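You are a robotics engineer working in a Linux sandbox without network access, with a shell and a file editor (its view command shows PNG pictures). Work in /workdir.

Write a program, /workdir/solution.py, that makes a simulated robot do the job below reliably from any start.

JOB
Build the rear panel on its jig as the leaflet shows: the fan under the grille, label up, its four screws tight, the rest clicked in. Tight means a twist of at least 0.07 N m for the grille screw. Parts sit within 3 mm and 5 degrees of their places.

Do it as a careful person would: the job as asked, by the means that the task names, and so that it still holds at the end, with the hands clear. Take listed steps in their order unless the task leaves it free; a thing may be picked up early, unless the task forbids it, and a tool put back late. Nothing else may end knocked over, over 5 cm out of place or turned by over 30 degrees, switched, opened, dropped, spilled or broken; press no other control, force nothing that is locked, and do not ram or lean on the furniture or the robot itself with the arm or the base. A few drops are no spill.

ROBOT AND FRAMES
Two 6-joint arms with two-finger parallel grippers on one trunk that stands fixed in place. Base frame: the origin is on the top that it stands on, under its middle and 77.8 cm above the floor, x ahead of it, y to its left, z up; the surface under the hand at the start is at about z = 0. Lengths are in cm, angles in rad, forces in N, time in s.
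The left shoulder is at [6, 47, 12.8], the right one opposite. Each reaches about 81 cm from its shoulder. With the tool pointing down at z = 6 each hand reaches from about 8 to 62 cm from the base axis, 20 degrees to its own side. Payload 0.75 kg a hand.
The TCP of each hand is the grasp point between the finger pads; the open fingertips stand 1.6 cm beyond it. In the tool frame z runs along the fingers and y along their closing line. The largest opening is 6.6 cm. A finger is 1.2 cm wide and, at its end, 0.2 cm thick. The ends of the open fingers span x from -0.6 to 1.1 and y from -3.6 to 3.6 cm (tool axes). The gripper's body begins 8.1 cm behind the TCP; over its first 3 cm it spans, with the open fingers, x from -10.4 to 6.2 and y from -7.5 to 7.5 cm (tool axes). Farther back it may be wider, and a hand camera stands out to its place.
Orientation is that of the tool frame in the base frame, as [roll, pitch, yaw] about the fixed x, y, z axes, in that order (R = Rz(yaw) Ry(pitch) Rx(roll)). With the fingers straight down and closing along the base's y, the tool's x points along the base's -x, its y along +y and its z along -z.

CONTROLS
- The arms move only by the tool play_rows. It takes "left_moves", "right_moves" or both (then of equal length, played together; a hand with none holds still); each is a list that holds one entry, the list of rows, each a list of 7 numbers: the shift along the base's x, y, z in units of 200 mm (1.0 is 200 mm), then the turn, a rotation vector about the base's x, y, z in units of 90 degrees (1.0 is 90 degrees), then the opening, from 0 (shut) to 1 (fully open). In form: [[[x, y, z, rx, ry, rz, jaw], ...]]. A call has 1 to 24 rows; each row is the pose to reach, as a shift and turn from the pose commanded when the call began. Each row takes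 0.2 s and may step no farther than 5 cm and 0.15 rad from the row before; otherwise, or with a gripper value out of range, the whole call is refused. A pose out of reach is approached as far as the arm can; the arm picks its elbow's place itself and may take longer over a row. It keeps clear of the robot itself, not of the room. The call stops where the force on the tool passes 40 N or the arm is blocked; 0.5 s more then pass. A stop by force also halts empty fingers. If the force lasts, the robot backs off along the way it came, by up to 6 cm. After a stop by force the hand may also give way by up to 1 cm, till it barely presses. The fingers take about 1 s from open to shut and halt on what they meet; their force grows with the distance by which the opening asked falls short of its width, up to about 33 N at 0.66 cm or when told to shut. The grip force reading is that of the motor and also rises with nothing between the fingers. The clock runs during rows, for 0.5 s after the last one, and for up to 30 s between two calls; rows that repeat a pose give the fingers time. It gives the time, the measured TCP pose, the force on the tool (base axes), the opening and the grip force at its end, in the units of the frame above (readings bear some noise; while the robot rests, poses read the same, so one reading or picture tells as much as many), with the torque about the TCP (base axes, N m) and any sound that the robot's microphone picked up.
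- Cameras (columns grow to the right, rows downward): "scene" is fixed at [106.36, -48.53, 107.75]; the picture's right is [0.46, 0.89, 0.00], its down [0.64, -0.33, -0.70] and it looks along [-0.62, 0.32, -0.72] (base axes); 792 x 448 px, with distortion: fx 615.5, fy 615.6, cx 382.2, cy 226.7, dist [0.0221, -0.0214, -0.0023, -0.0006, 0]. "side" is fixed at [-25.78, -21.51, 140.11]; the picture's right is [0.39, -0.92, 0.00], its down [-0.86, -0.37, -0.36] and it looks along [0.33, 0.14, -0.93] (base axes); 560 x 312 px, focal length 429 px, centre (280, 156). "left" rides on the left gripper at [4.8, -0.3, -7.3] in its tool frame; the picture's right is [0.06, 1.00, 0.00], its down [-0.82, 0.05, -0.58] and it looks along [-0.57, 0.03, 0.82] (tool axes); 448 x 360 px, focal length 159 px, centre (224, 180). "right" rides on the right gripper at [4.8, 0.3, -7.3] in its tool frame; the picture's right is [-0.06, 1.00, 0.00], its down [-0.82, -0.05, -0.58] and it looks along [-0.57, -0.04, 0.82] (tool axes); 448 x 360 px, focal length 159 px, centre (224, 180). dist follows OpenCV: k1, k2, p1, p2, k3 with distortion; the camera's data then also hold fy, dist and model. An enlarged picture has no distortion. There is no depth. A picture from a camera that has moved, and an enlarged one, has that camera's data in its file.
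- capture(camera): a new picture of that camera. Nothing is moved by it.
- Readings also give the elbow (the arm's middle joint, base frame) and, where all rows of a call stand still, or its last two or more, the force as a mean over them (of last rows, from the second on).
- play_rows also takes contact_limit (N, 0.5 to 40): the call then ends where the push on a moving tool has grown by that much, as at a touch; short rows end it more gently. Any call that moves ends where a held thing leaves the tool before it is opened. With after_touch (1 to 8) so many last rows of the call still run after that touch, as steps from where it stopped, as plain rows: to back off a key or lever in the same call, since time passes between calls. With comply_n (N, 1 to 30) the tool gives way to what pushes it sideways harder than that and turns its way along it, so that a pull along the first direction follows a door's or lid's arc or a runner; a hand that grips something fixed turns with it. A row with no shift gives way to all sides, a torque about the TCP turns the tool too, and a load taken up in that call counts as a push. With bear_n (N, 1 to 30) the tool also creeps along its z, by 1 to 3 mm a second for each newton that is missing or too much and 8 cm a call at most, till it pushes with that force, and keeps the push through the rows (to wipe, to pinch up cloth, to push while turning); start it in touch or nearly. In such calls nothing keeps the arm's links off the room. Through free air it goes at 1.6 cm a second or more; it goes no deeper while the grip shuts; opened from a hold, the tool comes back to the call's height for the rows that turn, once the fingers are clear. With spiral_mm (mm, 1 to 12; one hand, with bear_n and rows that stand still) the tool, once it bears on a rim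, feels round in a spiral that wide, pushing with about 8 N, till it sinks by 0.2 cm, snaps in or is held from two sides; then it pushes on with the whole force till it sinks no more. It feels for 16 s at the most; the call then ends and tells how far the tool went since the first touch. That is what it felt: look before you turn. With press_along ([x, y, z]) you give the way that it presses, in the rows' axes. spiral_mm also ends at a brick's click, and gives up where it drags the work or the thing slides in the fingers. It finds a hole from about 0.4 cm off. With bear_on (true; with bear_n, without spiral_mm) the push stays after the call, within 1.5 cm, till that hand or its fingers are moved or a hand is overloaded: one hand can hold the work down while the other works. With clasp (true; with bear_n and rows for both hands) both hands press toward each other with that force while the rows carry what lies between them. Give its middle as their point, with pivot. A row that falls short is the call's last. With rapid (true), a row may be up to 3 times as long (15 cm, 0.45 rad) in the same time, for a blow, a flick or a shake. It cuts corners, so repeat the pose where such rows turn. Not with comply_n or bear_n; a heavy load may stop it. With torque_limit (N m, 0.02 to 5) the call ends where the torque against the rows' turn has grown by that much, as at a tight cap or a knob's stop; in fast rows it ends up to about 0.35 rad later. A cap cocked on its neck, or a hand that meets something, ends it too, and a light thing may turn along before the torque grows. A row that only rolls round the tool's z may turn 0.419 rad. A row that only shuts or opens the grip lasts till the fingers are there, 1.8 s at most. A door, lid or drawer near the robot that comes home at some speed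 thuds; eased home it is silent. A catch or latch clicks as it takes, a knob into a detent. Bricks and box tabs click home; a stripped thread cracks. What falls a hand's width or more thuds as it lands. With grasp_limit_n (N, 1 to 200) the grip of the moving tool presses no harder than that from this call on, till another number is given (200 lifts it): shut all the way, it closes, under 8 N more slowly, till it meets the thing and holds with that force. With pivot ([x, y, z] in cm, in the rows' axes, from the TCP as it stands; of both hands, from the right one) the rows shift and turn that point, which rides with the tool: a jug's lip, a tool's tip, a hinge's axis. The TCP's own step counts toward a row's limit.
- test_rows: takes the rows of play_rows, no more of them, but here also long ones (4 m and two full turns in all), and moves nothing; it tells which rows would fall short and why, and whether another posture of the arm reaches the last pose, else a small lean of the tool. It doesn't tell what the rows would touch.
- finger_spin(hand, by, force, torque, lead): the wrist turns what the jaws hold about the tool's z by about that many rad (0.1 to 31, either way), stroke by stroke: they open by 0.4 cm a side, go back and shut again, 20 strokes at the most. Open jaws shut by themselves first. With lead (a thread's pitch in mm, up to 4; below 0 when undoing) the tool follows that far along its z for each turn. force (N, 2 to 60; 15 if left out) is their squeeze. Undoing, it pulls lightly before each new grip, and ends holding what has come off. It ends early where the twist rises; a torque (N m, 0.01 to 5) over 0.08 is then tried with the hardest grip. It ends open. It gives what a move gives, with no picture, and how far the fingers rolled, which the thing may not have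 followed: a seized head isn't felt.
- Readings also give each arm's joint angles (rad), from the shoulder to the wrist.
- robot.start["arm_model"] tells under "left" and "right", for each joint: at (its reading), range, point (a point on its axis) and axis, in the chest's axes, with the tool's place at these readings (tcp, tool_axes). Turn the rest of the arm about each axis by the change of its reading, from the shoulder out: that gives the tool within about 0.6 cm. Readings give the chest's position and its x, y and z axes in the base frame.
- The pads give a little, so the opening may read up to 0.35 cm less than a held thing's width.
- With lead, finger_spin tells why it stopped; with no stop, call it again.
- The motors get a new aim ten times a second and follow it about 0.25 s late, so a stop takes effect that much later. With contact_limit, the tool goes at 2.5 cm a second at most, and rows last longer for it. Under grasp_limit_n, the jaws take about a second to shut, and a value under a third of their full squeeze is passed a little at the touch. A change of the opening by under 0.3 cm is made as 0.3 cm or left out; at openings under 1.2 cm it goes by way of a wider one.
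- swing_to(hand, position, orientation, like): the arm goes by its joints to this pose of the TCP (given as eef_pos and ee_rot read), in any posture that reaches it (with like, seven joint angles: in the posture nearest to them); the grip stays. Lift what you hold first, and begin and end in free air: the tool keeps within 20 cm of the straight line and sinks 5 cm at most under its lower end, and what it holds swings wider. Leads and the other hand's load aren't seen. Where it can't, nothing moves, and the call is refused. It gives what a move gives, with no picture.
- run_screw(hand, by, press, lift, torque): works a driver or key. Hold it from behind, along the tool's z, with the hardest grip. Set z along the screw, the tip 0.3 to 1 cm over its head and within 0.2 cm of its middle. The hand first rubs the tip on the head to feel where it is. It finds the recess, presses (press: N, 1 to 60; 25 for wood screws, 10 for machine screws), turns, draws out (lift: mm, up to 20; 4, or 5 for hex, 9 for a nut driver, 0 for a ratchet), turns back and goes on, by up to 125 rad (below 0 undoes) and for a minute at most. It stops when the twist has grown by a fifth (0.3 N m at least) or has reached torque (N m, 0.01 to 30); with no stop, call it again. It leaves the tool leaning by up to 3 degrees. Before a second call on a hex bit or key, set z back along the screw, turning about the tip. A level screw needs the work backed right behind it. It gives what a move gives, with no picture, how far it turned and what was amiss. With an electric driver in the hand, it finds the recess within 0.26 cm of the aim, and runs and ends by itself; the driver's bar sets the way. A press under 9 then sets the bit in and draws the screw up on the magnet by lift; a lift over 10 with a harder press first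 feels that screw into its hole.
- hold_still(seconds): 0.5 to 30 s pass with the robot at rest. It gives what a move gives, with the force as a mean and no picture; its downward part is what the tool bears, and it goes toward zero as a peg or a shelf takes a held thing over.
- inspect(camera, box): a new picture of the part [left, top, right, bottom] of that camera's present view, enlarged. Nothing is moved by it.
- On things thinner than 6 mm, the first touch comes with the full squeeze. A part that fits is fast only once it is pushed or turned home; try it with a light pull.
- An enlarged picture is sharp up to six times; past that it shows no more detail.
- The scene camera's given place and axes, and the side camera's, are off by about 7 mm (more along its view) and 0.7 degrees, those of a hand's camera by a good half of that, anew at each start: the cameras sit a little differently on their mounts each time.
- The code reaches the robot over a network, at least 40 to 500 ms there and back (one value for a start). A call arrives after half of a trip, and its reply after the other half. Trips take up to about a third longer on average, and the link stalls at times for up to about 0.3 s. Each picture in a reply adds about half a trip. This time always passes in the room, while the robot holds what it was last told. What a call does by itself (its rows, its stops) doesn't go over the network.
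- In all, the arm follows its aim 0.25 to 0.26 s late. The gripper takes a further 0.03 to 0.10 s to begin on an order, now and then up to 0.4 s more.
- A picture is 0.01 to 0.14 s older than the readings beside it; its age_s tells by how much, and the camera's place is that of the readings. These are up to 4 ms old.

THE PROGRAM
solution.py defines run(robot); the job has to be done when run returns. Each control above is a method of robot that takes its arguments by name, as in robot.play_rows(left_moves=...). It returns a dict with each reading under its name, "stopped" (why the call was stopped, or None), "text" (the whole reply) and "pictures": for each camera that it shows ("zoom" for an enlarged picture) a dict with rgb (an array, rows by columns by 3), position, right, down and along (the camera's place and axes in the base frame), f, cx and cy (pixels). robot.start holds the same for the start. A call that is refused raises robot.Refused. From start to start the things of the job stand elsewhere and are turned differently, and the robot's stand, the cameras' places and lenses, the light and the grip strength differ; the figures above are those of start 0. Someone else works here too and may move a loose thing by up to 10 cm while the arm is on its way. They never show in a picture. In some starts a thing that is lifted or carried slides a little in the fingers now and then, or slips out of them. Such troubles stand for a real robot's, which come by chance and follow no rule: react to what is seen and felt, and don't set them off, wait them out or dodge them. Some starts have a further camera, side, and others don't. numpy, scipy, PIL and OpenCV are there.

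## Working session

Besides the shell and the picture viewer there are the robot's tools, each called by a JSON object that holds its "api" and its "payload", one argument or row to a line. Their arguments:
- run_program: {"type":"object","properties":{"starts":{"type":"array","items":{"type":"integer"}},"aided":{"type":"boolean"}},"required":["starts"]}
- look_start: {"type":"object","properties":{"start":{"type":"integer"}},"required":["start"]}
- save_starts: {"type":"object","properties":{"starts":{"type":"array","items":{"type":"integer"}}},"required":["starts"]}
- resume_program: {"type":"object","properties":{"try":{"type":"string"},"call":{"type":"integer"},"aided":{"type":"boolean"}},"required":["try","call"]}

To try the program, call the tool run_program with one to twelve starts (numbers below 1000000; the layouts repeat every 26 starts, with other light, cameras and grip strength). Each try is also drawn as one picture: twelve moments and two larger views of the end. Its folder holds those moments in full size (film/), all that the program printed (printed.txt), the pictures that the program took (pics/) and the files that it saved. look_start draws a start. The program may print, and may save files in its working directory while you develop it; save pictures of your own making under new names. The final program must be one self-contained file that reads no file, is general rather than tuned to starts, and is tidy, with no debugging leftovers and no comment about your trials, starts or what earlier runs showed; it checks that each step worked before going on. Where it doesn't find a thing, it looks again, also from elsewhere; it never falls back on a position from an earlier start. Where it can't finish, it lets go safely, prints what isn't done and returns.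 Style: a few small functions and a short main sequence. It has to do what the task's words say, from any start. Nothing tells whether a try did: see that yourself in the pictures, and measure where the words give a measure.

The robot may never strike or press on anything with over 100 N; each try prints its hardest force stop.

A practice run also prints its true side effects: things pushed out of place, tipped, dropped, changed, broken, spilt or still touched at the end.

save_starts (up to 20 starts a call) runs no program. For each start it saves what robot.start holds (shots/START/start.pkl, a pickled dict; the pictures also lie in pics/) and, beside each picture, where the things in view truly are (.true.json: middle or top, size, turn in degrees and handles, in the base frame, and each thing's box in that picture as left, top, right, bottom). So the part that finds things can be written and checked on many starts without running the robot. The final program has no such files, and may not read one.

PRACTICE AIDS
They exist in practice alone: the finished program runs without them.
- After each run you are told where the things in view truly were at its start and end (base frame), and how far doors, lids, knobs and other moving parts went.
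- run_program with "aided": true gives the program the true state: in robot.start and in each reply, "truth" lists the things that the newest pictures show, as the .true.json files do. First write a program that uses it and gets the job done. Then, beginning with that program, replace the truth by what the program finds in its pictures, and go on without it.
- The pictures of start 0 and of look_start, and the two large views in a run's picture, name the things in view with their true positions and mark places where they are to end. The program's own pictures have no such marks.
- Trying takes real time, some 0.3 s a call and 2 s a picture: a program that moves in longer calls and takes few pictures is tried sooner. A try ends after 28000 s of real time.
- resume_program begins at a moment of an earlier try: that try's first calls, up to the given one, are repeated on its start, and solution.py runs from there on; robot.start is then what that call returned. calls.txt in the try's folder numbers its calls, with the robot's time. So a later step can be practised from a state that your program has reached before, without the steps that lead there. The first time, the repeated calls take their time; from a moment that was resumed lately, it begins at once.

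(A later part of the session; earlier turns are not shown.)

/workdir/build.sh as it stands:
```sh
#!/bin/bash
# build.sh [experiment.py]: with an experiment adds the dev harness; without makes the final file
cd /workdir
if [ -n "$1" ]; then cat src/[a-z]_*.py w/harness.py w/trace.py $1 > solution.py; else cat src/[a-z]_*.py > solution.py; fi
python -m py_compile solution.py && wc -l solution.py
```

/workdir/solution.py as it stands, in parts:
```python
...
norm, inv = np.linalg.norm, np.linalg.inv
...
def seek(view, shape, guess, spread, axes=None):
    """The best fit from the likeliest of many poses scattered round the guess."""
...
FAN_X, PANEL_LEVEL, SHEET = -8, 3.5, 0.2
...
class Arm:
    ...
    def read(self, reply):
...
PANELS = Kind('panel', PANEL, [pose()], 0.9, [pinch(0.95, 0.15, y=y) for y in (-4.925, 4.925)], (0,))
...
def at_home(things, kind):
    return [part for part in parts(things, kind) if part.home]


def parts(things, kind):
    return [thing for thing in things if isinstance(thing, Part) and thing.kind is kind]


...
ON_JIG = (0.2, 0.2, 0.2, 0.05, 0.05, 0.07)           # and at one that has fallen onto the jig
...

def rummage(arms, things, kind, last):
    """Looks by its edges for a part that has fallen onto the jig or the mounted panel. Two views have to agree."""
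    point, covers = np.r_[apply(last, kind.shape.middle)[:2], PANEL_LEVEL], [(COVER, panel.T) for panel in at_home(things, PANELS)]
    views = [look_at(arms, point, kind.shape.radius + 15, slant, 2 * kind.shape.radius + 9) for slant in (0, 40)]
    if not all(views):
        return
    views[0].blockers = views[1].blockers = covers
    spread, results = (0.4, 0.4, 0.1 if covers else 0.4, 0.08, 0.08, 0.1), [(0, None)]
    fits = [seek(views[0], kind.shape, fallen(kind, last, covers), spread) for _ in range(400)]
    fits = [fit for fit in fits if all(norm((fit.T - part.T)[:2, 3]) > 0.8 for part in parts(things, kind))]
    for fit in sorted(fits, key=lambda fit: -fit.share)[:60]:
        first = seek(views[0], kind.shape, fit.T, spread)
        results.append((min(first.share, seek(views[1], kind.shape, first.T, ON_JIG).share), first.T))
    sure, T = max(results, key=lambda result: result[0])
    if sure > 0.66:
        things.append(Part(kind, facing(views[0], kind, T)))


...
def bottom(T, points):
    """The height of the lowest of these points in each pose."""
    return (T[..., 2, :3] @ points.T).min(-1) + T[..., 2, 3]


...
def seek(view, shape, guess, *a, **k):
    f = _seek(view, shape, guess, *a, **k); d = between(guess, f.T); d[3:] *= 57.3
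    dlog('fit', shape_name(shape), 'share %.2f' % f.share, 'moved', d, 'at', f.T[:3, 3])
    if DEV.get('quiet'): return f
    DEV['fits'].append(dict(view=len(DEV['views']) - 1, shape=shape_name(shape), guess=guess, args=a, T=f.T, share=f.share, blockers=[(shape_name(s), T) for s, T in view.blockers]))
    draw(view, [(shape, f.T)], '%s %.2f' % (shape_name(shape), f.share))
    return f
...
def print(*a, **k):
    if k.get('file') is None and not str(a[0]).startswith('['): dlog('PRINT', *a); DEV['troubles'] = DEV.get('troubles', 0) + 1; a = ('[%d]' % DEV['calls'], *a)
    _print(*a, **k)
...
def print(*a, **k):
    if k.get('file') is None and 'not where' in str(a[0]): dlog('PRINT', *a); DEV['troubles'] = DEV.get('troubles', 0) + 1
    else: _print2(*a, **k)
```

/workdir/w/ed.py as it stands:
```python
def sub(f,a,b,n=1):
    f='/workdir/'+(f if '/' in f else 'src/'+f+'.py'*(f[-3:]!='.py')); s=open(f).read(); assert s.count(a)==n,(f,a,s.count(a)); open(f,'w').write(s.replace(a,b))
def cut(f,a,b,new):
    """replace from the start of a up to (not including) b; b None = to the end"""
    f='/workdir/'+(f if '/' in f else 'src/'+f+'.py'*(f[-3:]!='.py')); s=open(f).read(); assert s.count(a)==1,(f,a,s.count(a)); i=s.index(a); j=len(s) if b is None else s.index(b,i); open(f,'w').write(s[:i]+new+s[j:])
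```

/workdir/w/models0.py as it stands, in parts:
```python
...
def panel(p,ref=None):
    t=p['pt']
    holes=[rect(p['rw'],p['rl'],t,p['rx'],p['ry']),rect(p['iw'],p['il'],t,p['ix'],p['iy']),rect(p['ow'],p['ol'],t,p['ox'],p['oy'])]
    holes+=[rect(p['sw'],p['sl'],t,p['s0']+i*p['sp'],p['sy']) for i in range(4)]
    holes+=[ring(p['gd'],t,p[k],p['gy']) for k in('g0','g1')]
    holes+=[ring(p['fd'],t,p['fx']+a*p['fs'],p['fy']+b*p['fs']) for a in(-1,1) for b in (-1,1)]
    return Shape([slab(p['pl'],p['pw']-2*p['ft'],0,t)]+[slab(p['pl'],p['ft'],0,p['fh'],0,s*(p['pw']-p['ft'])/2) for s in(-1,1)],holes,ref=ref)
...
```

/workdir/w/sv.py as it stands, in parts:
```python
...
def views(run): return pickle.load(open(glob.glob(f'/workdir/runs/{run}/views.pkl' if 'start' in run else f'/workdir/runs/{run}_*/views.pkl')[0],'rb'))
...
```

```bash
cd /workdir && cat src/d_arm.py src/e_calib.py
```

```text
# ---------------------------------------------------------------- the room and the arms

USUAL_LAG = np.array([[-2, -32, -11, -3, -4, -3], [2, -2, 1, 3, 4, 3]]) / 1000   # of joints going down, going up
STIFFNESS = np.array([8, 25, 35, 2, 12, 1]) * 1000                               # of the joints, in N cm per rad
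BERTH = 2.5                                          # the clearance kept on the way, where there is room
CHANCE = np.random.default_rng(0)


class Thing:
    """Something to keep clear of. In pictures it hides what its cover does."""

    def __init__(self, shape, T, cover=None):
        self.shape, self.T, self.cover = shape, T, shape.solids if cover is None else cover


def clearance(spheres, things):
    """The least gap between each set of spheres (..., n, 4) and the bench or the things."""
    centres, radii = spheres[..., :3], spheres[..., 3]
    gaps = centres[..., 2] - radii
    for thing in things:
        local = apply(inv(thing.T), centres)
        low, high = thing.shape.points.min(0), thing.shape.points.max(0)
        near = np.maximum(low - local, local - high).max(-1) - radii < np.minimum(gaps, BERTH + 0.5)
        gaps[near] = np.minimum(gaps[near], thing.shape.distance(local[near]) - radii[near])
    return gaps.min(-1)


def hand_spheres(opening, spare):
    """Spheres that cover the hand, its bulky parts with some room to spare."""
    sections = [finger_section(opening, back) for back in (0, 0.35, 0.8, 1.4, 2.2, 3.2)]
    finger = np.vstack([*sections, *((s[:2] + s[2:]) / 2 for s in sections)])
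    side = np.vstack([np.c_[finger, np.zeros(len(finger))],
                      *((x, opening / 2 + 1.6, z, 1.5 + spare / 2) for x in (-1.3, 1) for z in (-3.6, -6.2)),
                      *((x, y, z, radius + spare) for x, y, z, radius in (
                          (0, 5.2, -10.3, 3), (0, 2, -10.3, 3), (-7.6, 1.3, -11.5, 3), (4.8, 0.3, -8, 1.6)))])
    return np.vstack([side, side * (1, -1, 1, 1), (0, 0, -15, 3.5 + spare), (0, 0, -20, 4 + spare)])


class Arm:
    """One arm. Poses given to it are true ones; it allows for its calibration and its joints' friction."""

    def __init__(self, robot, side, things):
        self.robot, self.side, self.sign, self.things = robot, side, 1 if side == 'right' else -1, things
        self.errors = np.zeros(14)                   # joint zeros, sag of shoulder and elbow, camera mount
        self.lag, self.jaw, self.other, self.parked = USUAL_LAG, OPEN, None, True
        self.latched = False                         # whether a part was last heard to snap in, not to pop out
        self.load = self.held = self.pinch = None    # the part in the hand, its pose in the tool, its width
        self.read(robot.start)
        self.aim = forward(self.q, self.sign)[0]
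        self.mount = inv(self.aim) @ camera_pose(robot.start['pictures'][side])

    def read(self, reply):
        turn = Rotation.from_euler('xyz', reply[self.side + '_ee_rot']).as_rotvec()
        self.q = inverse(pose(reply[self.side + '_eef_pos'], turn), self.sign)
        self.opening, self.posture = reply[self.side + '_gripper_width'], list(reply[self.side + '_joint angles'])
        self.thrust, self.twist = reply[self.side + '_ft_force'][2], reply[self.side + '_moment'][2]
        heard = str(reply.get('heard'))
        if 'snap' in heard or 'pop' in heard:
            self.latched = heard.rfind('snap') > heard.rfind('pop')

    def bend(self, q, errors):
        fore = np.sin(q[..., 1] + q[..., 2])
        loads = np.stack([np.sin(q[..., 1] + 0.2) + 0.7 * fore - 1, fore - 0.8], -1)
        return errors[:6] + (loads * errors[6:8]) @ np.eye(6)[1:3]

    def tool(self, q=None, errors=None):
        q, errors = self.q if q is None else q, self.errors if errors is None else errors
        return forward(q + self.bend(q, errors), self.sign)[0]

    def camera(self, q, errors):
        return self.tool(q, errors) @ nudge(self.mount, errors[8:])

    def joints(self, T):
        q = inverse(T, self.sign)
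        return q - self.bend(q, self.errors)

    def gaps(self, q, opening, spare, skip=()):
        """The clearance of hand, forearm and load in each posture; -1 where it is out of reach."""
        outward = 6 * np.cos(q[..., 1]) + 30 * np.sin(q[..., 1]) + FOREARM * np.sin(q[..., 1] + q[..., 2])
        reachable = ((q > JOINT_LOW) & (q < JOINT_HIGH)).all(-1) & (outward > 5)
        gaps, q = np.full(reachable.shape, -1.0), q[reachable]
        T, elbow, wrist = forward(q + self.bend(q, self.errors), self.sign)
        hand = hand_spheres(opening, spare)
        if self.load and self.load not in skip:
            hand = np.vstack([hand, np.insert(apply(self.held, self.load.kind.skin), 3, 0, 1)])
        centres = [hand[:, :3] @ T[:, :3, :3].transpose(0, 2, 1) + T[:, None, :3, 3],
                   wrist[:, None] + np.linspace(0.2, 1, 5)[:, None] * (elbow - wrist)[:, None]]
        radii = np.r_[hand[:, 3], [3.5 + spare] * 5]
        spheres = np.insert(np.concatenate(centres, 1), 3, radii, 2)
        gaps[reachable] = clearance(spheres, [t for t in self.things if t is not self.load and t not in skip])
        return gaps

    def steps(self, path, pace=1.0):
        """The path through these postures, cut into rows."""
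        rows = []
        for a, b in zip(path, path[1:]):
            poses = forward(np.linspace(a, b, 9), self.sign)[0]
            size = max(max(norm(d[:3]) / 3.8, norm(d[3:]) / 0.11) for d in map(between, poses, poses[1:]))
            rows += list(np.linspace(a, b, 2 + int(8 * size / pace))[1:])
        return np.array(rows)

    def play(self, aims, **options):
        """Sends joint aims as rows. False where the arm did not go as told."""
        for first in range(0, len(aims), 24):
            poses = forward(np.array(aims[first:first + 24]), self.sign)[0]
            rows = [[*(between(self.aim, T) / np.repeat([20, np.pi / 2], 3)).tolist(), self.jaw / OPEN] for T in poses]
            reply = self.robot.play_rows(**{self.side + '_moves': [rows]}, **options)
            self.read(reply)
            now = forward(self.q, self.sign)[0]
            astray = norm(between(poses[-1], now) * np.repeat([1, 25], 3)) > 9
            halted = reply['stopped'] or astray or 'out of reach' in reply['text'] or 'bear_n' in options
            self.aim = now if halted else poses[-1]
            if halted:
                self.resync()
            if self.load:
                self.load.T = self.tool() @ self.held
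                if self.opening < SHUT:
                    part, self.load = self.load, None
                    raise Lost(part)
            if halted:
                return False
        return True

    def resync(self):
        """Commands the arm afresh to stay where it is, so that the commanded pose is known."""
        aim = forward(self.q + self.lag.mean(0), self.sign)[0]
        orientation = Rotation.from_matrix(aim[:3, :3]).as_euler('xyz').tolist()
        with suppress(self.robot.Refused):
            self.read(self.robot.swing_to(hand=self.side, position=aim[:3, 3].tolist(), orientation=orientation, like=self.posture))
            self.aim = aim

    def follow(self, path, pace=1.0, learn=True, **options):
        """Goes through the postures, each joint led by its lag, and learns the lags from where it ends."""
        rows = self.steps([self.q, *path], pace)
        moves = np.diff(rows, axis=0, prepend=[self.q])
        ways = np.sign(moves) * (abs(moves) > 3e-4)
        aims = rows + self.lag.mean(0) + ways * np.diff(self.lag, axis=0) / 2
        first = inverse(self.aim, self.sign)
        aims = self.steps([first, (first + aims[0]) / 2, *aims, aims[-1]], 1.25)
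        far = abs(rows[-1] - self.q).max() > 0.15
        done = self.play(aims, **options)
        if done and learn:
            used = np.array([ways[-1] < 0, ways[-1] > 0])
            change = np.clip(rows[-1] - self.q, -0.015, 0.015) * (0.45 * used + (0.3 if far else 0.15) * used[::-1])
            self.lag = USUAL_LAG + np.clip(self.lag + change - USUAL_LAG, -0.025, 0.025)
        return done

    def slide(self, T, pace=0.5, **options):
        """Moves the tool in a straight line."""
        now = self.tool()
        step = between(now, T)
        shares = np.linspace(0, 1, 2 + int(norm(step[:3]) / 1.8))[1:]
        return self.follow(self.joints(np.array([nudge(now, step * share) for share in shares])), pace, **options)

    def settle(self, T, tolerance=0.05, point=TIP, height=1.0):
        """Corrects till that point of the tool is where T has it, stirring as few joints as will do.

        height is how much a miss upward or downward counts.
        """
        weights, free = np.array([1, 1, height, 6, 6, 6]), True
        for left in range(10, -1, -1):
            now, *stirred = self.tool(self.q + 1e-3 * np.eye(7, 6, -1)) @ pose(point)
            miss = between(now, T @ pose(point)) * weights
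            if not (left and free) or norm(miss[:3]) < tolerance and norm(miss[3:]) < 0.08:
                break
            slopes = 1e3 * np.array([between(now, other) * weights for other in stirred]).T
            choices = [slopes * used for used in product((0, 1), repeat=6) if any(used)]
            best = min(choices, key=lambda J: norm(J @ np.linalg.pinv(J) @ miss - miss) ** 2 + norm(0.0012 * J) ** 2)
            free = self.slide(T) if norm(miss) > 0.5 else self.follow([self.q + np.linalg.pinv(best) @ miss])
        if norm(miss) > 0.6:
            raise Trouble('the %s hand does not get to its place' % self.side)

    def alight(self, T, point, tolerance, beyond):
        """Settles just above T, then comes down, and so far beyond, by the shoulder alone, which keeps the course."""
        self.settle(self.tool(self.dipped(self.joints(T), -0.35)), tolerance, point, 0.4)
        self.follow([self.dipped(self.q, apply(self.tool() - T, point)[2] + beyond)], learn=False)
        short = apply(self.tool() - T, point)[2]
        if short > 0.1:
            self.play([self.dipped(inverse(self.aim, self.sign), short)] * 3)

    def press(self, q, point, force):
        """Aims beyond this posture so far that, held there, that point of the tool presses straight down."""
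        heights = (self.tool(q + 1e-3 * np.eye(7, 6, -1)) @ pose(point))[:, 2, 3]
        aim = q + self.lag.mean(0) - force * 1e3 * (heights[1:] - heights[0]) / STIFFNESS
        return self.play([*self.steps([inverse(self.aim, self.sign), aim], 0.15), aim])

    def relax(self):
        """Stops pressing."""
        self.play(self.steps([inverse(self.aim, self.sign), self.q + self.lag.mean(0)], 0.5))

    def dipped(self, q, depth):
        """The posture in which the shoulder alone has lowered the tool by depth."""
        return q + depth / norm((self.tool(q)[:3, 3] - shoulder(self.sign))[:2]) * np.eye(6)[1]

    def route(self, goal):
        """Postures by which the arm gets to goal, keeping clear of everything."""
        ends = np.clip([self.q, goal], JOINT_LOW + 1e-3, JOINT_HIGH - 1e-3)
        tools, room = self.tool(ends), self.gaps(ends, self.jaw, 0.5) - 0.3

        def clear(a, b):
            rows = self.steps([a, b], 0.5)
            away = norm((self.tool(rows)[:, None, :3, 3] - tools[:, :3, 3]) * (1, 1, 0.15), axis=2)
            return (self.gaps(rows, self.jaw, 0.5) > np.minimum((room + 0.15 * away).min(1), BERTH)).all()

        vias = [ends[1], *(self.joints(raised(T, height)) for height in (5, 10, 16) for T in tools)]
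        vias += list(np.tile(ends, (200, 1)) + CHANCE.normal((0, -0.25, 0, 0, 0, 0), (0.3, 0.3, 0.4, 0.4, 0.4, 0.9), (400, 6)))
        trees = [[ends[0]]], [[goal]]
        for via in vias:
            paths = [min(tree, key=lambda path: norm(path[-1] - via)) for tree in trees]
            free = [clear(path[-1], via) for path in paths]
            if all(free):
                return shortened([*paths[0], via, *paths[1][::-1]], clear)[1:]
            for tree, path in compress(zip(trees, paths), free):
                tree.append([*path, via])
        raise Trouble('no clear way for the %s arm' % self.side)

    def travel(self, T):
        if not self.other.parked:
            park(self.other)
        self.parked = False
        for _ in range(3):
            if self.follow(self.route(self.joints(T)), 0.7 if self.load else 1.0):
                return
        raise Trouble('the %s arm cannot get there' % self.side)

    def grip(self, opening, **options):
        self.jaw = min(opening, OPEN)
        self.play([self.q + self.lag.mean(0)] * 3, **options)

    def look(self, point=None, size=None):
        """A view from the hand camera; with a point, enlarged to show so many cm round it."""
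        if point is None:
            picture = self.robot.capture(camera=self.side)['pictures'][self.side]
        else:
            local = apply(inv(self.camera(self.q, self.errors)), point)
            half = np.array([224, 180]) * np.clip(size / 2 * 159 / 180 / local[2], 1 / 6, 1)
            middle = np.clip(local[:2] / local[2] * 159 + (224, 180), half, (448, 360) - half)
            frame = np.r_[middle - half, middle + half].round().astype(int).tolist()
            picture = self.robot.inspect(camera=self.side, box=frame)['pictures']['zoom']
        return View(picture, self.camera(self.q, self.errors), [(fingers(self.opening, 0, 5.9, 9), self.tool())])


def shortened(path, clear):
    """The path without the postures that it can do without."""
    if len(path) < 3:
        return path
    last = next((i for i in range(len(path) - 1, 1, -1) if clear(path[0], path[i])), 1)
    return [path[0], *shortened(path[last:], clear)]


def camera_pose(picture):
    axes = np.array([picture['right'], picture['down'], picture['along']]).T
    return pose(picture['position'], Rotation.from_matrix(axes).as_rotvec())


def sight(point, bearing, slant, distance):
    """The tool pose from which the camera sees a point just clear of the fingertips.

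    The line of sight has that bearing and slants so many degrees from the vertical.
    """
    line = pose(point) @ spin(Z, bearing) @ spin(Y, -slant) @ pose(distance * Z)
    return line @ spin(Y, 15) @ DOWN @ pose((-4.8, 0, 7.3))


def view_from(arm, poses, point=None, size=None, costs=0):
    """Looks at a point from the handiest of these poses; None if none is free."""
    q = arm.joints(np.array(poses))
    costs = np.where(arm.gaps(q, OPEN, 0.5) > 1.5, costs + 0.3 * abs(q - arm.q).max(1), np.inf)
    for best in np.argsort(costs)[:3]:
        try:
            if np.isfinite(costs[best]):
                arm.travel(poses[best])
                if arm.jaw < OPEN:
                    arm.grip(OPEN)
                return arm.look(point, size)
        except Trouble:
            continue
    return None


def park(arm):
    arm.jaw = arm.jaw if arm.load else OPEN
    arm.travel(pose((28, -47 * arm.sign, 31)) @ DOWN)
    arm.resync()
    arm.parked = True


# ---------------------------------------------------------------- calibration on the jig

ERROR_SPREAD = np.r_[[0.04] * 6, 0.008, 0.008, [0.3] * 3, [0.008] * 3]
LOOSE = np.array([3, 3, 3, 0.1, 0.1, 0.1])


def level(T, z):
    """T laid flat at height z."""
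    return pose((*T[:2, 3], z)) @ spin(Z, heading(T[:3, 0]))


def all_pixels(view):
    return np.moveaxis(np.indices(view.rgb.shape[:2])[::-1], 0, -1)


def largest_patch(mask):
    _, labels, stats, _ = cv2.connectedComponentsWithStats(mask.astype(np.uint8))
    return labels == 1 + np.argmax(np.r_[stats[1:, cv2.CC_STAT_AREA], 0])


def rectangle_poses(points):
    """Both poses that lay the x axis along a cloud of points on the bench."""
    middle, (length, width), angle = cv2.minAreaRect(points[:, :2].astype(np.float32))
    return [pose((*middle, 0)) @ spin(Z, angle + 90 * (length < width) + flip) for flip in (0, 180)]


def jig_guesses(view):
    red, green, blue = np.moveaxis(view.smooth, -1, 0)
    ground = view.on_level(all_pixels(view), 1)
    mask = (blue - red > 0.42 * blue) & (blue > green + 8) & (abs(ground[..., :2] - (24, 0)) < (18, 36)).all(-1)
    plate = largest_patch(cv2.erode(mask.astype(np.uint8), np.ones((3, 3))))
    poses = rectangle_poses(ground[plate]) if plate.sum() > 500 else []
    return [T @ pose(shift * X) for T in poses for shift in (-2.5, 0, 2.5)]


def note(arm, view, fit, blur, of_jig):
    """One sighting of the jig or the fingers, with the matrix that weighs its misfit."""
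    spread = inv(fit.weight + 1e-6 * np.eye(6)) + np.diag(blur * np.repeat([1, 0.05], 3)) ** 2
    return arm, arm.q, view.T, fit.T, np.linalg.cholesky(inv(spread)).T, of_jig


def solve_errors(arms, jig, notes):
    """The arms' errors and the jig's pose that explain all sightings best."""
    flat = level(jig.T, 0)

    def misfit(x):
        errors, T = dict(zip(arms, x[3:].reshape(2, -1))), nudge(flat, np.r_[x[:2], 0, 0, 0, x[2]])
        rows = [weigh @ between(seen, camera @ inv(arm.camera(q, errors[arm])) @ (T if of_jig else arm.tool(q, errors[arm])))
                for arm, q, camera, seen, weigh, of_jig in notes]
        return np.r_[np.concatenate(rows), x[3:] / np.tile(ERROR_SPREAD, 2)]

    x = least_squares(misfit, np.r_[0, 0, 0, arms[0].errors, arms[1].errors], loss='soft_l1', f_scale=2, x_scale='jac').x
    jig.T, arms[0].errors, arms[1].errors = nudge(flat, np.r_[x[:2], 0, 0, 0, x[2]]), x[3:17], x[17:]


def sight_jig(view, jig):
    """The jig in this view: near where it is expected, else wherever it is blue."""
    best = None
    for guess in ([] if jig.T is None else [jig.T]) + jig_guesses(view):
        fit = Fit(view, JIG, guess, LOOSE, (14, 10, 7, 5, 4, 3, 2))
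        best = fit if fit.share > (best.share if best else 0.66) else best
        if best and guess is jig.T:
            break
    return best


def varied_views(arm, jig, count):
    """Free poses that look at the jig, as unlike each other as may be, in a short round."""
    poses = np.array([sight(jig.T[:3, 3] + (0, along, 1), bearing, slant, distance) for along, bearing, slant, distance
                      in product((-9, -3, 3, 9), range(0, 360, 15), (5, 25, 45), (18, 24))])
    poses = poses[arm.gaps(arm.joints(poses), OPEN, 0.5) > 2]
    q, chosen, tour = arm.joints(poses) * (3, 3, 2, 2, 2, 1), [0], [arm.q * (3, 3, 2, 2, 2, 1)]
    while len(chosen) < min(count, len(q)):
        chosen.append(norm(q[:, None] - q[chosen], axis=2).min(1).argmax())
    while chosen and len(q):
        nearest = chosen.pop(norm(q[chosen] - tour[-1], axis=1).argmin())
        tour.append(q[nearest])
        yield poses[nearest]


def calibrate(arms, things):
    """Finds the jig, and from views of it where hands and cameras truly are."""
    jig, notes = Thing(JIG, None, JIG_FITTINGS), []

    def take(arm, poses):
        view = view_from(arm, poses)
        fit = view and sight_jig(view, jig)
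        if fit:
            notes.append(note(arm, view, fit, 0.02, True))
            jig.T = fit.T if jig.T is None else jig.T
            solve_errors(arms, jig, notes)
        return bool(fit)

    for arm in arms:
        starts = [sight((x, -y * arm.sign, 1), 0, 15, 31) for x, y in ((23, 10), (20, 4), (27, 14), (17, 14))]
        if not any(take(arm, [T]) for T in starts) or sum(take(arm, [T]) for T in varied_views(arm, jig, 10)) < 5:
            raise Trouble('the %s camera does not find the jig' % arm.side)
        notes += finger_notes(arm)
        solve_errors(arms, jig, notes)
        park(arm)
    things += [jig, *surroundings(jig)]
    return jig


def finger_notes(arm):
    notes = []
    for opening in (2.5, OPEN):
        arm.grip(opening)
        view = arm.look(apply(arm.tool(), TIP - Z), opening + 1.5)
        view.blockers = [(fingers(arm.opening, 3.3, 5.9), arm.tool())]
        fit = Fit(view, fingers(arm.opening, 0, 3.5), arm.tool(), [0.2] * 3 + [0.01] * 3, (12, 8, 5, 3, 2))
        if fit.share > 0.4:
            notes.append(note(arm, view, fit, 0.03, False))
    return notes
```

```bash
cd /workdir && cat src/b_vision.py
```

```text
# ---------------------------------------------------------------- shapes and pictures

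NEAREST = 2.0                                        # nothing nearer to a camera is drawn


def rect(length, width, z, x=0, y=0):
    return np.array([[x + a * length / 2, y + b * width / 2, z] for a, b in ((-1, -1), (1, -1), (1, 1), (-1, 1))])


def ring(diameter, z, x=0, y=0, corners=20):
    a = np.arange(corners) * 2 * np.pi / corners + 0.01
    return np.c_[x + diameter / 2 * np.cos(a), y + diameter / 2 * np.sin(a), np.full(corners, z)]


def box(length, width, low, high, x=0, y=0):
    return np.vstack([rect(length, width, low, x, y), rect(length, width, high, x, y)])


def rounded(length, width, radius, low, high):
    return np.vstack([box(length - 2 * radius * (1 - np.cos(a)), width - 2 * radius * (1 - np.sin(a)), low, high)
                      for a in np.radians([0, 30, 60, 90])])


def plug(length, width, low, high, chamfer):
    return np.vstack([rect(length - 2 * chamfer, width - 2 * chamfer, low), box(length, width, low + chamfer, high)])


def lathe(*rings):
    return np.vstack([ring(diameter, z) for diameter, z in rings])


class Shape:
    """Convex solids, marks (anticlockwise outlines on upward faces), and sheets with holes.

    A sheet is a box with the outlines of the holes through it; it hides nothing.
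    """

    def __init__(self, solids, marks=(), sheet=None, holes=()):
        self.solids = list(solids) + ([] if sheet is None else [sheet])
        self.points, self.opaque = np.vstack(self.solids), len(solids)
        self.faces, edges = [], []
        for solid in self.solids:
            hull = ConvexHull(solid)
            self.faces.append(np.unique(hull.equations.round(5), axis=0))
            for (i, corner), j in np.ndenumerate(hull.neighbors):
                a, b = hull.equations[[i, j], :3]
                if j > i and a @ b < 0.9999:
                    edges.append((*solid[np.delete(hull.simplices[i], corner)], a, b, a @ b < 0.8))
        rims = [(mark, Z, True) for mark in marks] + [(hole, Z, False) for hole in holes]
        rims += [(hole * (1, 1, 0), -Z, False) for hole in holes]
        for rim, face, sharp in rims:
            for a, b in zip(rim, np.roll(rim, -1, 0)):
                edges.append((a, b, face, np.cross(Z, b - a), sharp))
        self.starts, self.ends, *self.sides, self.sharp = map(np.array, zip(*edges))
        self.middle = (self.points.min(0) + self.points.max(0)) / 2
        self.radius = norm(self.points - self.middle, axis=1).max()

    def distance(self, points):
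        return np.min([(points @ faces[:, :3].T + faces[:, 3]).max(-1) for faces in self.faces], 0)

    def hides(self, eye, points, margin=-0.01):
        hidden = np.zeros(len(points), bool)
        for faces in self.faces[:self.opaque]:
            a, b = points @ faces[:, :3].T + faces[:, 3] - margin, faces[:, :3] @ eye + faces[:, 3] - margin
            cut = a / (a - b + 1e-12)
            enter, leave = np.where((a > 0) & (b <= 0), cut, 0), np.where((a <= 0) & (b > 0), cut, 1)
            hidden |= (enter.max(1) < leave.min(1)) & ~((a > 0) & (b > 0)).any(1)
        return hidden

    def visible_edges(self, view, T, spacing=4):
        """Points every few pixels along the outlines and creases in view, and their directions."""
        eye = apply(inv(T), view.T[:3, 3])
        start, run = self.starts, self.ends - self.starts
        sight = eye - start - run / 2
        facing = ((np.array(self.sides) * sight).sum(-1) > 0).sum(0)
        count = norm(np.cross(run, sight), axis=1) / (sight ** 2).sum(1) * view.f / spacing
        count = np.minimum(count, 600) * ((facing == 1) | (facing == 2) & self.sharp)
        ends = np.r_[0, np.cumsum(count)]
        marks = np.arange(0.5, ends[-1])
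        edge = np.searchsorted(ends, marks) - 1
        points = start[edge] + run[edge] * ((marks - ends[edge]) / count[edge])[:, None]
        keep = np.flatnonzero(view.sees(apply(T, points)))
        keep = keep[~self.hides(eye, points[keep])]
        return points[keep], run[edge[keep]]


class View:
    """A picture, its camera's pose, the (shape, pose) pairs that block its sight, and the ball that is heeded in it."""

    def __init__(self, picture, T, blockers=()):
        self.rgb, self.f, self.T, self.blockers = picture['rgb'], picture['f'], T, list(blockers)
        self.centre, self.scope = np.array([picture['cx'], picture['cy']]) - 0.5, (0, np.inf)
        self.smooth, self.edges = cv2.GaussianBlur(self.rgb.astype(np.float32), (0, 0), 0.8), None

    def project(self, points):
        local = apply(inv(self.T), points)
        return local[..., :2] / np.maximum(local[..., 2:], 1e-3) * self.f + self.centre

    def on_level(self, pixels, z):
        rays = np.insert((np.asarray(pixels, float) - self.centre) / self.f, 2, 1, -1) @ self.T[:3, :3].T
        return self.T[:3, 3] + rays * (z - self.T[2, 3]) / np.minimum(rays[..., 2:], -1e-3)

    def sees(self, points):
        pixels = self.project(points)
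        seen = (pixels > 3).all(1) & (pixels < np.array(self.rgb.shape[1::-1]) - 4).all(1)
        seen &= norm(points - self.scope[0], axis=1) < self.scope[1]
        for shape, T in self.blockers:
            seen[seen] = ~shape.hides(apply(inv(T), self.T[:3, 3]), apply(inv(T), points[seen]), 0.07)
        return seen

    def silhouette(self, solids, T):
        mask = np.zeros(self.rgb.shape[:2], np.uint8)
        for solid in solids:
            corners = apply(inv(self.T) @ T, solid)
            front, back = corners[corners[:, 2] > NEAREST], corners[corners[:, 2] <= NEAREST, None]
            cuts = front + (back - front) * (front[:, 2:] - NEAREST) / (front[:, 2:] - back[..., 2:])
            if len(front):
                pixels = self.project(apply(self.T, np.vstack([front, *cuts])))
                cv2.fillConvexPoly(mask, cv2.convexHull((pixels * 16).astype(np.int32)), 1, shift=4)
        return mask

    def foreign(self):
        """The pixels that show neither the green bench nor the blue plate of the jig."""
        red, green, blue = np.moveaxis(self.smooth, -1, 0)
        tint, light = (green - red) / (green + red + 20), np.maximum(green, blue)
        ground = tint > max(np.percentile(tint, 85), 0.18) - 0.095
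        return ~ground | (light < 0.35 * np.median(np.r_[light[ground], 0]))

    def colours(self, pixels):
        u, v = np.moveaxis(pixels.astype(np.float32), -1, 0)
        return cv2.remap(self.smooth, u, v, cv2.INTER_CUBIC, borderMode=cv2.BORDER_REPLICATE)

    def edginess(self, pixels, along):
        """How clearly an edge runs near each pixel in the direction given for it, from 0 to 1."""
        if self.edges is None:
            down, right = np.gradient(self.smooth, axis=(0, 1))
            slopes = [norm(down * np.cos(a) - right * np.sin(a), axis=2) for a in np.arange(8) * np.pi / 8]
            clear = np.clip((2 * np.array(slopes) - np.roll(slopes, 4, 0) - 3) / 10, 0, 1)
            self.edges = np.array([cv2.GaussianBlur(cv2.dilate(e, np.ones((3, 3))), (0, 0), 2) for e in clear])
        u, v = np.moveaxis(np.clip(pixels, 0, np.array(self.rgb.shape[1::-1]) - 1).round().astype(int), -1, 0)
        return self.edges[(np.arctan2(along[:, 1], along[:, 0]) * 8 / np.pi).round().astype(int) % 8, v, u]

    def find_edges(self, points, directions, reach):
        """Looks across each model edge for the picture's edge: its pixel, normal and weight."""
        pixels = self.project(points)
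        along = self.project(points + 1e-3 * directions) - pixels
        along /= norm(along, axis=1)[:, None] + 1e-12
        across = along[:, ::-1] * (1, -1)
        steps = np.arange(-reach - 1.5, reach + 1.6, 0.5)
        lines = pixels[:, None] + steps[:, None] * across[:, None]
        profile = sum(self.colours(lines + side * along[:, None]) for side in (-1.3, 0, 1.3)) / 3
        slope = norm(profile[:, 2:] - profile[:, :-2], axis=2)
        left, mid, right, steps = slope[:, :-2], slope[:, 1:-1], slope[:, 2:], steps[2:-2]
        merit = ((mid > left) & (mid >= right)) * np.sqrt(mid) * np.exp(-0.7 * (steps / reach) ** 2)
        best = np.arange(len(points)), merit.argmax(1)
        weight = np.clip((mid[best] - 3) / 10, 0, 1) * (merit[best] > 0)
        peak = 0.25 * (left - right)[best] / np.minimum((left - 2 * mid + right)[best], -1e-6)
        return pixels + (steps[best[1]] + np.clip(peak, -0.5, 0.5))[:, None] * across, across, weight

    def slopes(self, points, across, origin):
        """How far the points move across their edges, in pixels, for a nudge about origin."""
        local = apply(inv(self.T), points)
        pull = np.c_[across, -(across * local[:, :2]).sum(1) / local[:, 2]] * self.f / local[:, 2:]
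        pull = pull @ self.T[:3, :3].T
        return np.c_[pull, np.cross(points - origin, pull)]


class Fit:
    """The pose of a shape, refined till its edges lie on those in the view.

    spread is how far the guess may be off, as a nudge of the frame axes. share is the part of the shape's
    edges that was found, crosswise that of the edges across its length, snug the part that fits closely, and
    weight what the view tells of the pose. strain counts against a pose that is far from the guess.
    """

    def __init__(self, view, shape, guess, spread, reaches, axes=None, start=None):
        prior = inv(nudges(guess, spread, axes))
        prior, self.weight = prior.T @ prior, np.zeros((6, 6))
        self.share = self.crosswise = self.snug = 0.0
        self.T = guess if start is None else start
        for reach in reaches:
            points, directions = shape.visible_edges(view, self.T)
            if not len(points):
                break
            pixels, across, found = view.find_edges(apply(self.T, points), directions @ self.T[:3, :3].T, reach)
            for _ in range(3):
                miss = ((pixels - view.project(apply(self.T, points))) * across).sum(1)
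                slopes = view.slopes(apply(self.T, points), across, self.T[:3, 3])
                weighted = slopes.T * found / (1 + (3 * miss / reach) ** 2) / 4
                self.weight, self.share = weighted @ slopes, np.mean(found * (abs(miss) < 1.5))
                self.crosswise = np.average(found * (abs(miss) < 1.5), weights=1.01 - (directions[:, 0] / norm(directions, axis=1)) ** 2)
                self.snug = np.mean(found / (1 + (miss / 0.6) ** 2))
                pull = weighted @ miss - prior @ between(guess, self.T)
                self.T = nudge(self.T, np.linalg.solve(self.weight + prior, pull))
        self.strain = 0.006 * between(guess, self.T) @ prior @ between(guess, self.T)


def nudges(T, spread, axes):
    """As columns, the nudges of T that come of nudging the frame axes by each part of the spread."""
    axes = pose(T[:3, 3]) if axes is None else axes
    R = axes[:3, :3]
    return np.block([[R, np.cross(R.T, T[:3, 3] - axes[:3, 3]).T], [0 * R, R]]) * spread


def seek(view, shape, guess, spread, axes=None):
    """The best fit from the likeliest of many poses scattered round the guess."""
    points, directions = shape.visible_edges(view, guess, 7)
    steps = np.random.default_rng(0).normal(size=(1500, 6)) @ nudges(guess, spread, axes).T
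    if len(points):
        points, directions = apply(guess, points), directions @ guess[:3, :3].T
        moved = points + steps[:, None, :3] + np.cross(steps[:, None, 3:], points - guess[:3, 3])
        along = view.project(points + 1e-3 * directions) - view.project(points)
        steps = steps[np.argsort(-view.edginess(view.project(moved), along).mean(1))]
    starts = [guess] + [nudge(guess, step) for step in steps[:4]]
    fits = [Fit(view, shape, guess, spread, (7, 5, 3, 3), axes, start) for start in starts]
    return max(fits + [Fit(view, shape, guess, spread, (3, 3), axes)], key=lambda fit: fit.share - fit.strain)
```

```bash
cd /workdir && python - <<'EOF'
exec(open('/workdir/w/ed.py').read())
sub('h_find', '''def rummage(arms, things, kind, last):''', '''def may_lie(things, kind, T):
    """Whether a part can have this pose: clear of its like, and sunk into the mounted panel only at one of its seats."""
    seats = [panel.T @ seat for panel in at_home(things, PANELS) for seat in kind.seats]
    sunk = seats and bottom(T, kind.shape.points) < PANEL_LEVEL and all(norm((T - seat)[:2, 3]) > 0.5 for seat in seats)
    return not sunk and all(norm((T - part.T)[:2, 3]) > 0.8 for part in parts(things, kind))


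def rummage(arms, things, kind, last):''')
sub('h_find', '''    fits = [fit for fit in fits if all(norm((fit.T - part.T)[:2, 3]) > 0.8 for part in parts(things, kind))]
    for fit in sorted(fits, key=lambda fit: -fit.share)[:60]:
        first = seek(views[0], kind.shape, fit.T, spread)
        results.append((min(first.share, seek(views[1], kind.shape, first.T, ON_JIG).share), first.T))
''', '''    for fit in sorted((fit for fit in fits if may_lie(things, kind, fit.T)), key=lambda fit: -fit.share)[:60]:
        first = seek(views[0], kind.shape, fit.T, spread)
        if may_lie(things, kind, first.T):
            results.append((min(first.share, seek(views[1], kind.shape, first.T, ON_JIG).share), first.T))
''')
EOF
./build.sh && python -m pyflakes solution.py; python - <<'EOF'
import ast,re
src=open('/workdir/solution.py').read()
t=ast.parse(src)
names=[n.name for n in ast.walk(t) if isinstance(n,(ast.FunctionDef,ast.ClassDef))]
for n in t.body:
    if isinstance(n,ast.Assign):
        for tg in n.targets:
            names+= [x.id for x in ast.walk(tg) if isinstance(x,ast.Name)]
for n in set(names):
    if len(re.findall(r'\b'+n+r'\b',src))<2: print('unused',n)
print([ (i+1,len(l)) for i,l in enumerate(src.split('\n')) if len(l)>135])
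print(re.findall(r'print\(.*',src))
print(re.findall(r'open\(|pickle|truth',src))
EOF
cp -r src src_079
```

```text
1673 solution.py
[(304, 137), (1206, 139)]
['print(views, things, length, width, turn=16):', 'print(views, things, 33, 10, 44), slant)', 'print(views, charted, length, width)', "print('%s: %s' % (name, trouble))", "print('While withdrawing:', trouble)", "print('Not done: ' + ', '.join(undone) if undone else 'The rear panel is built.')"]
[]
python3.13: No module named pyflakes
```

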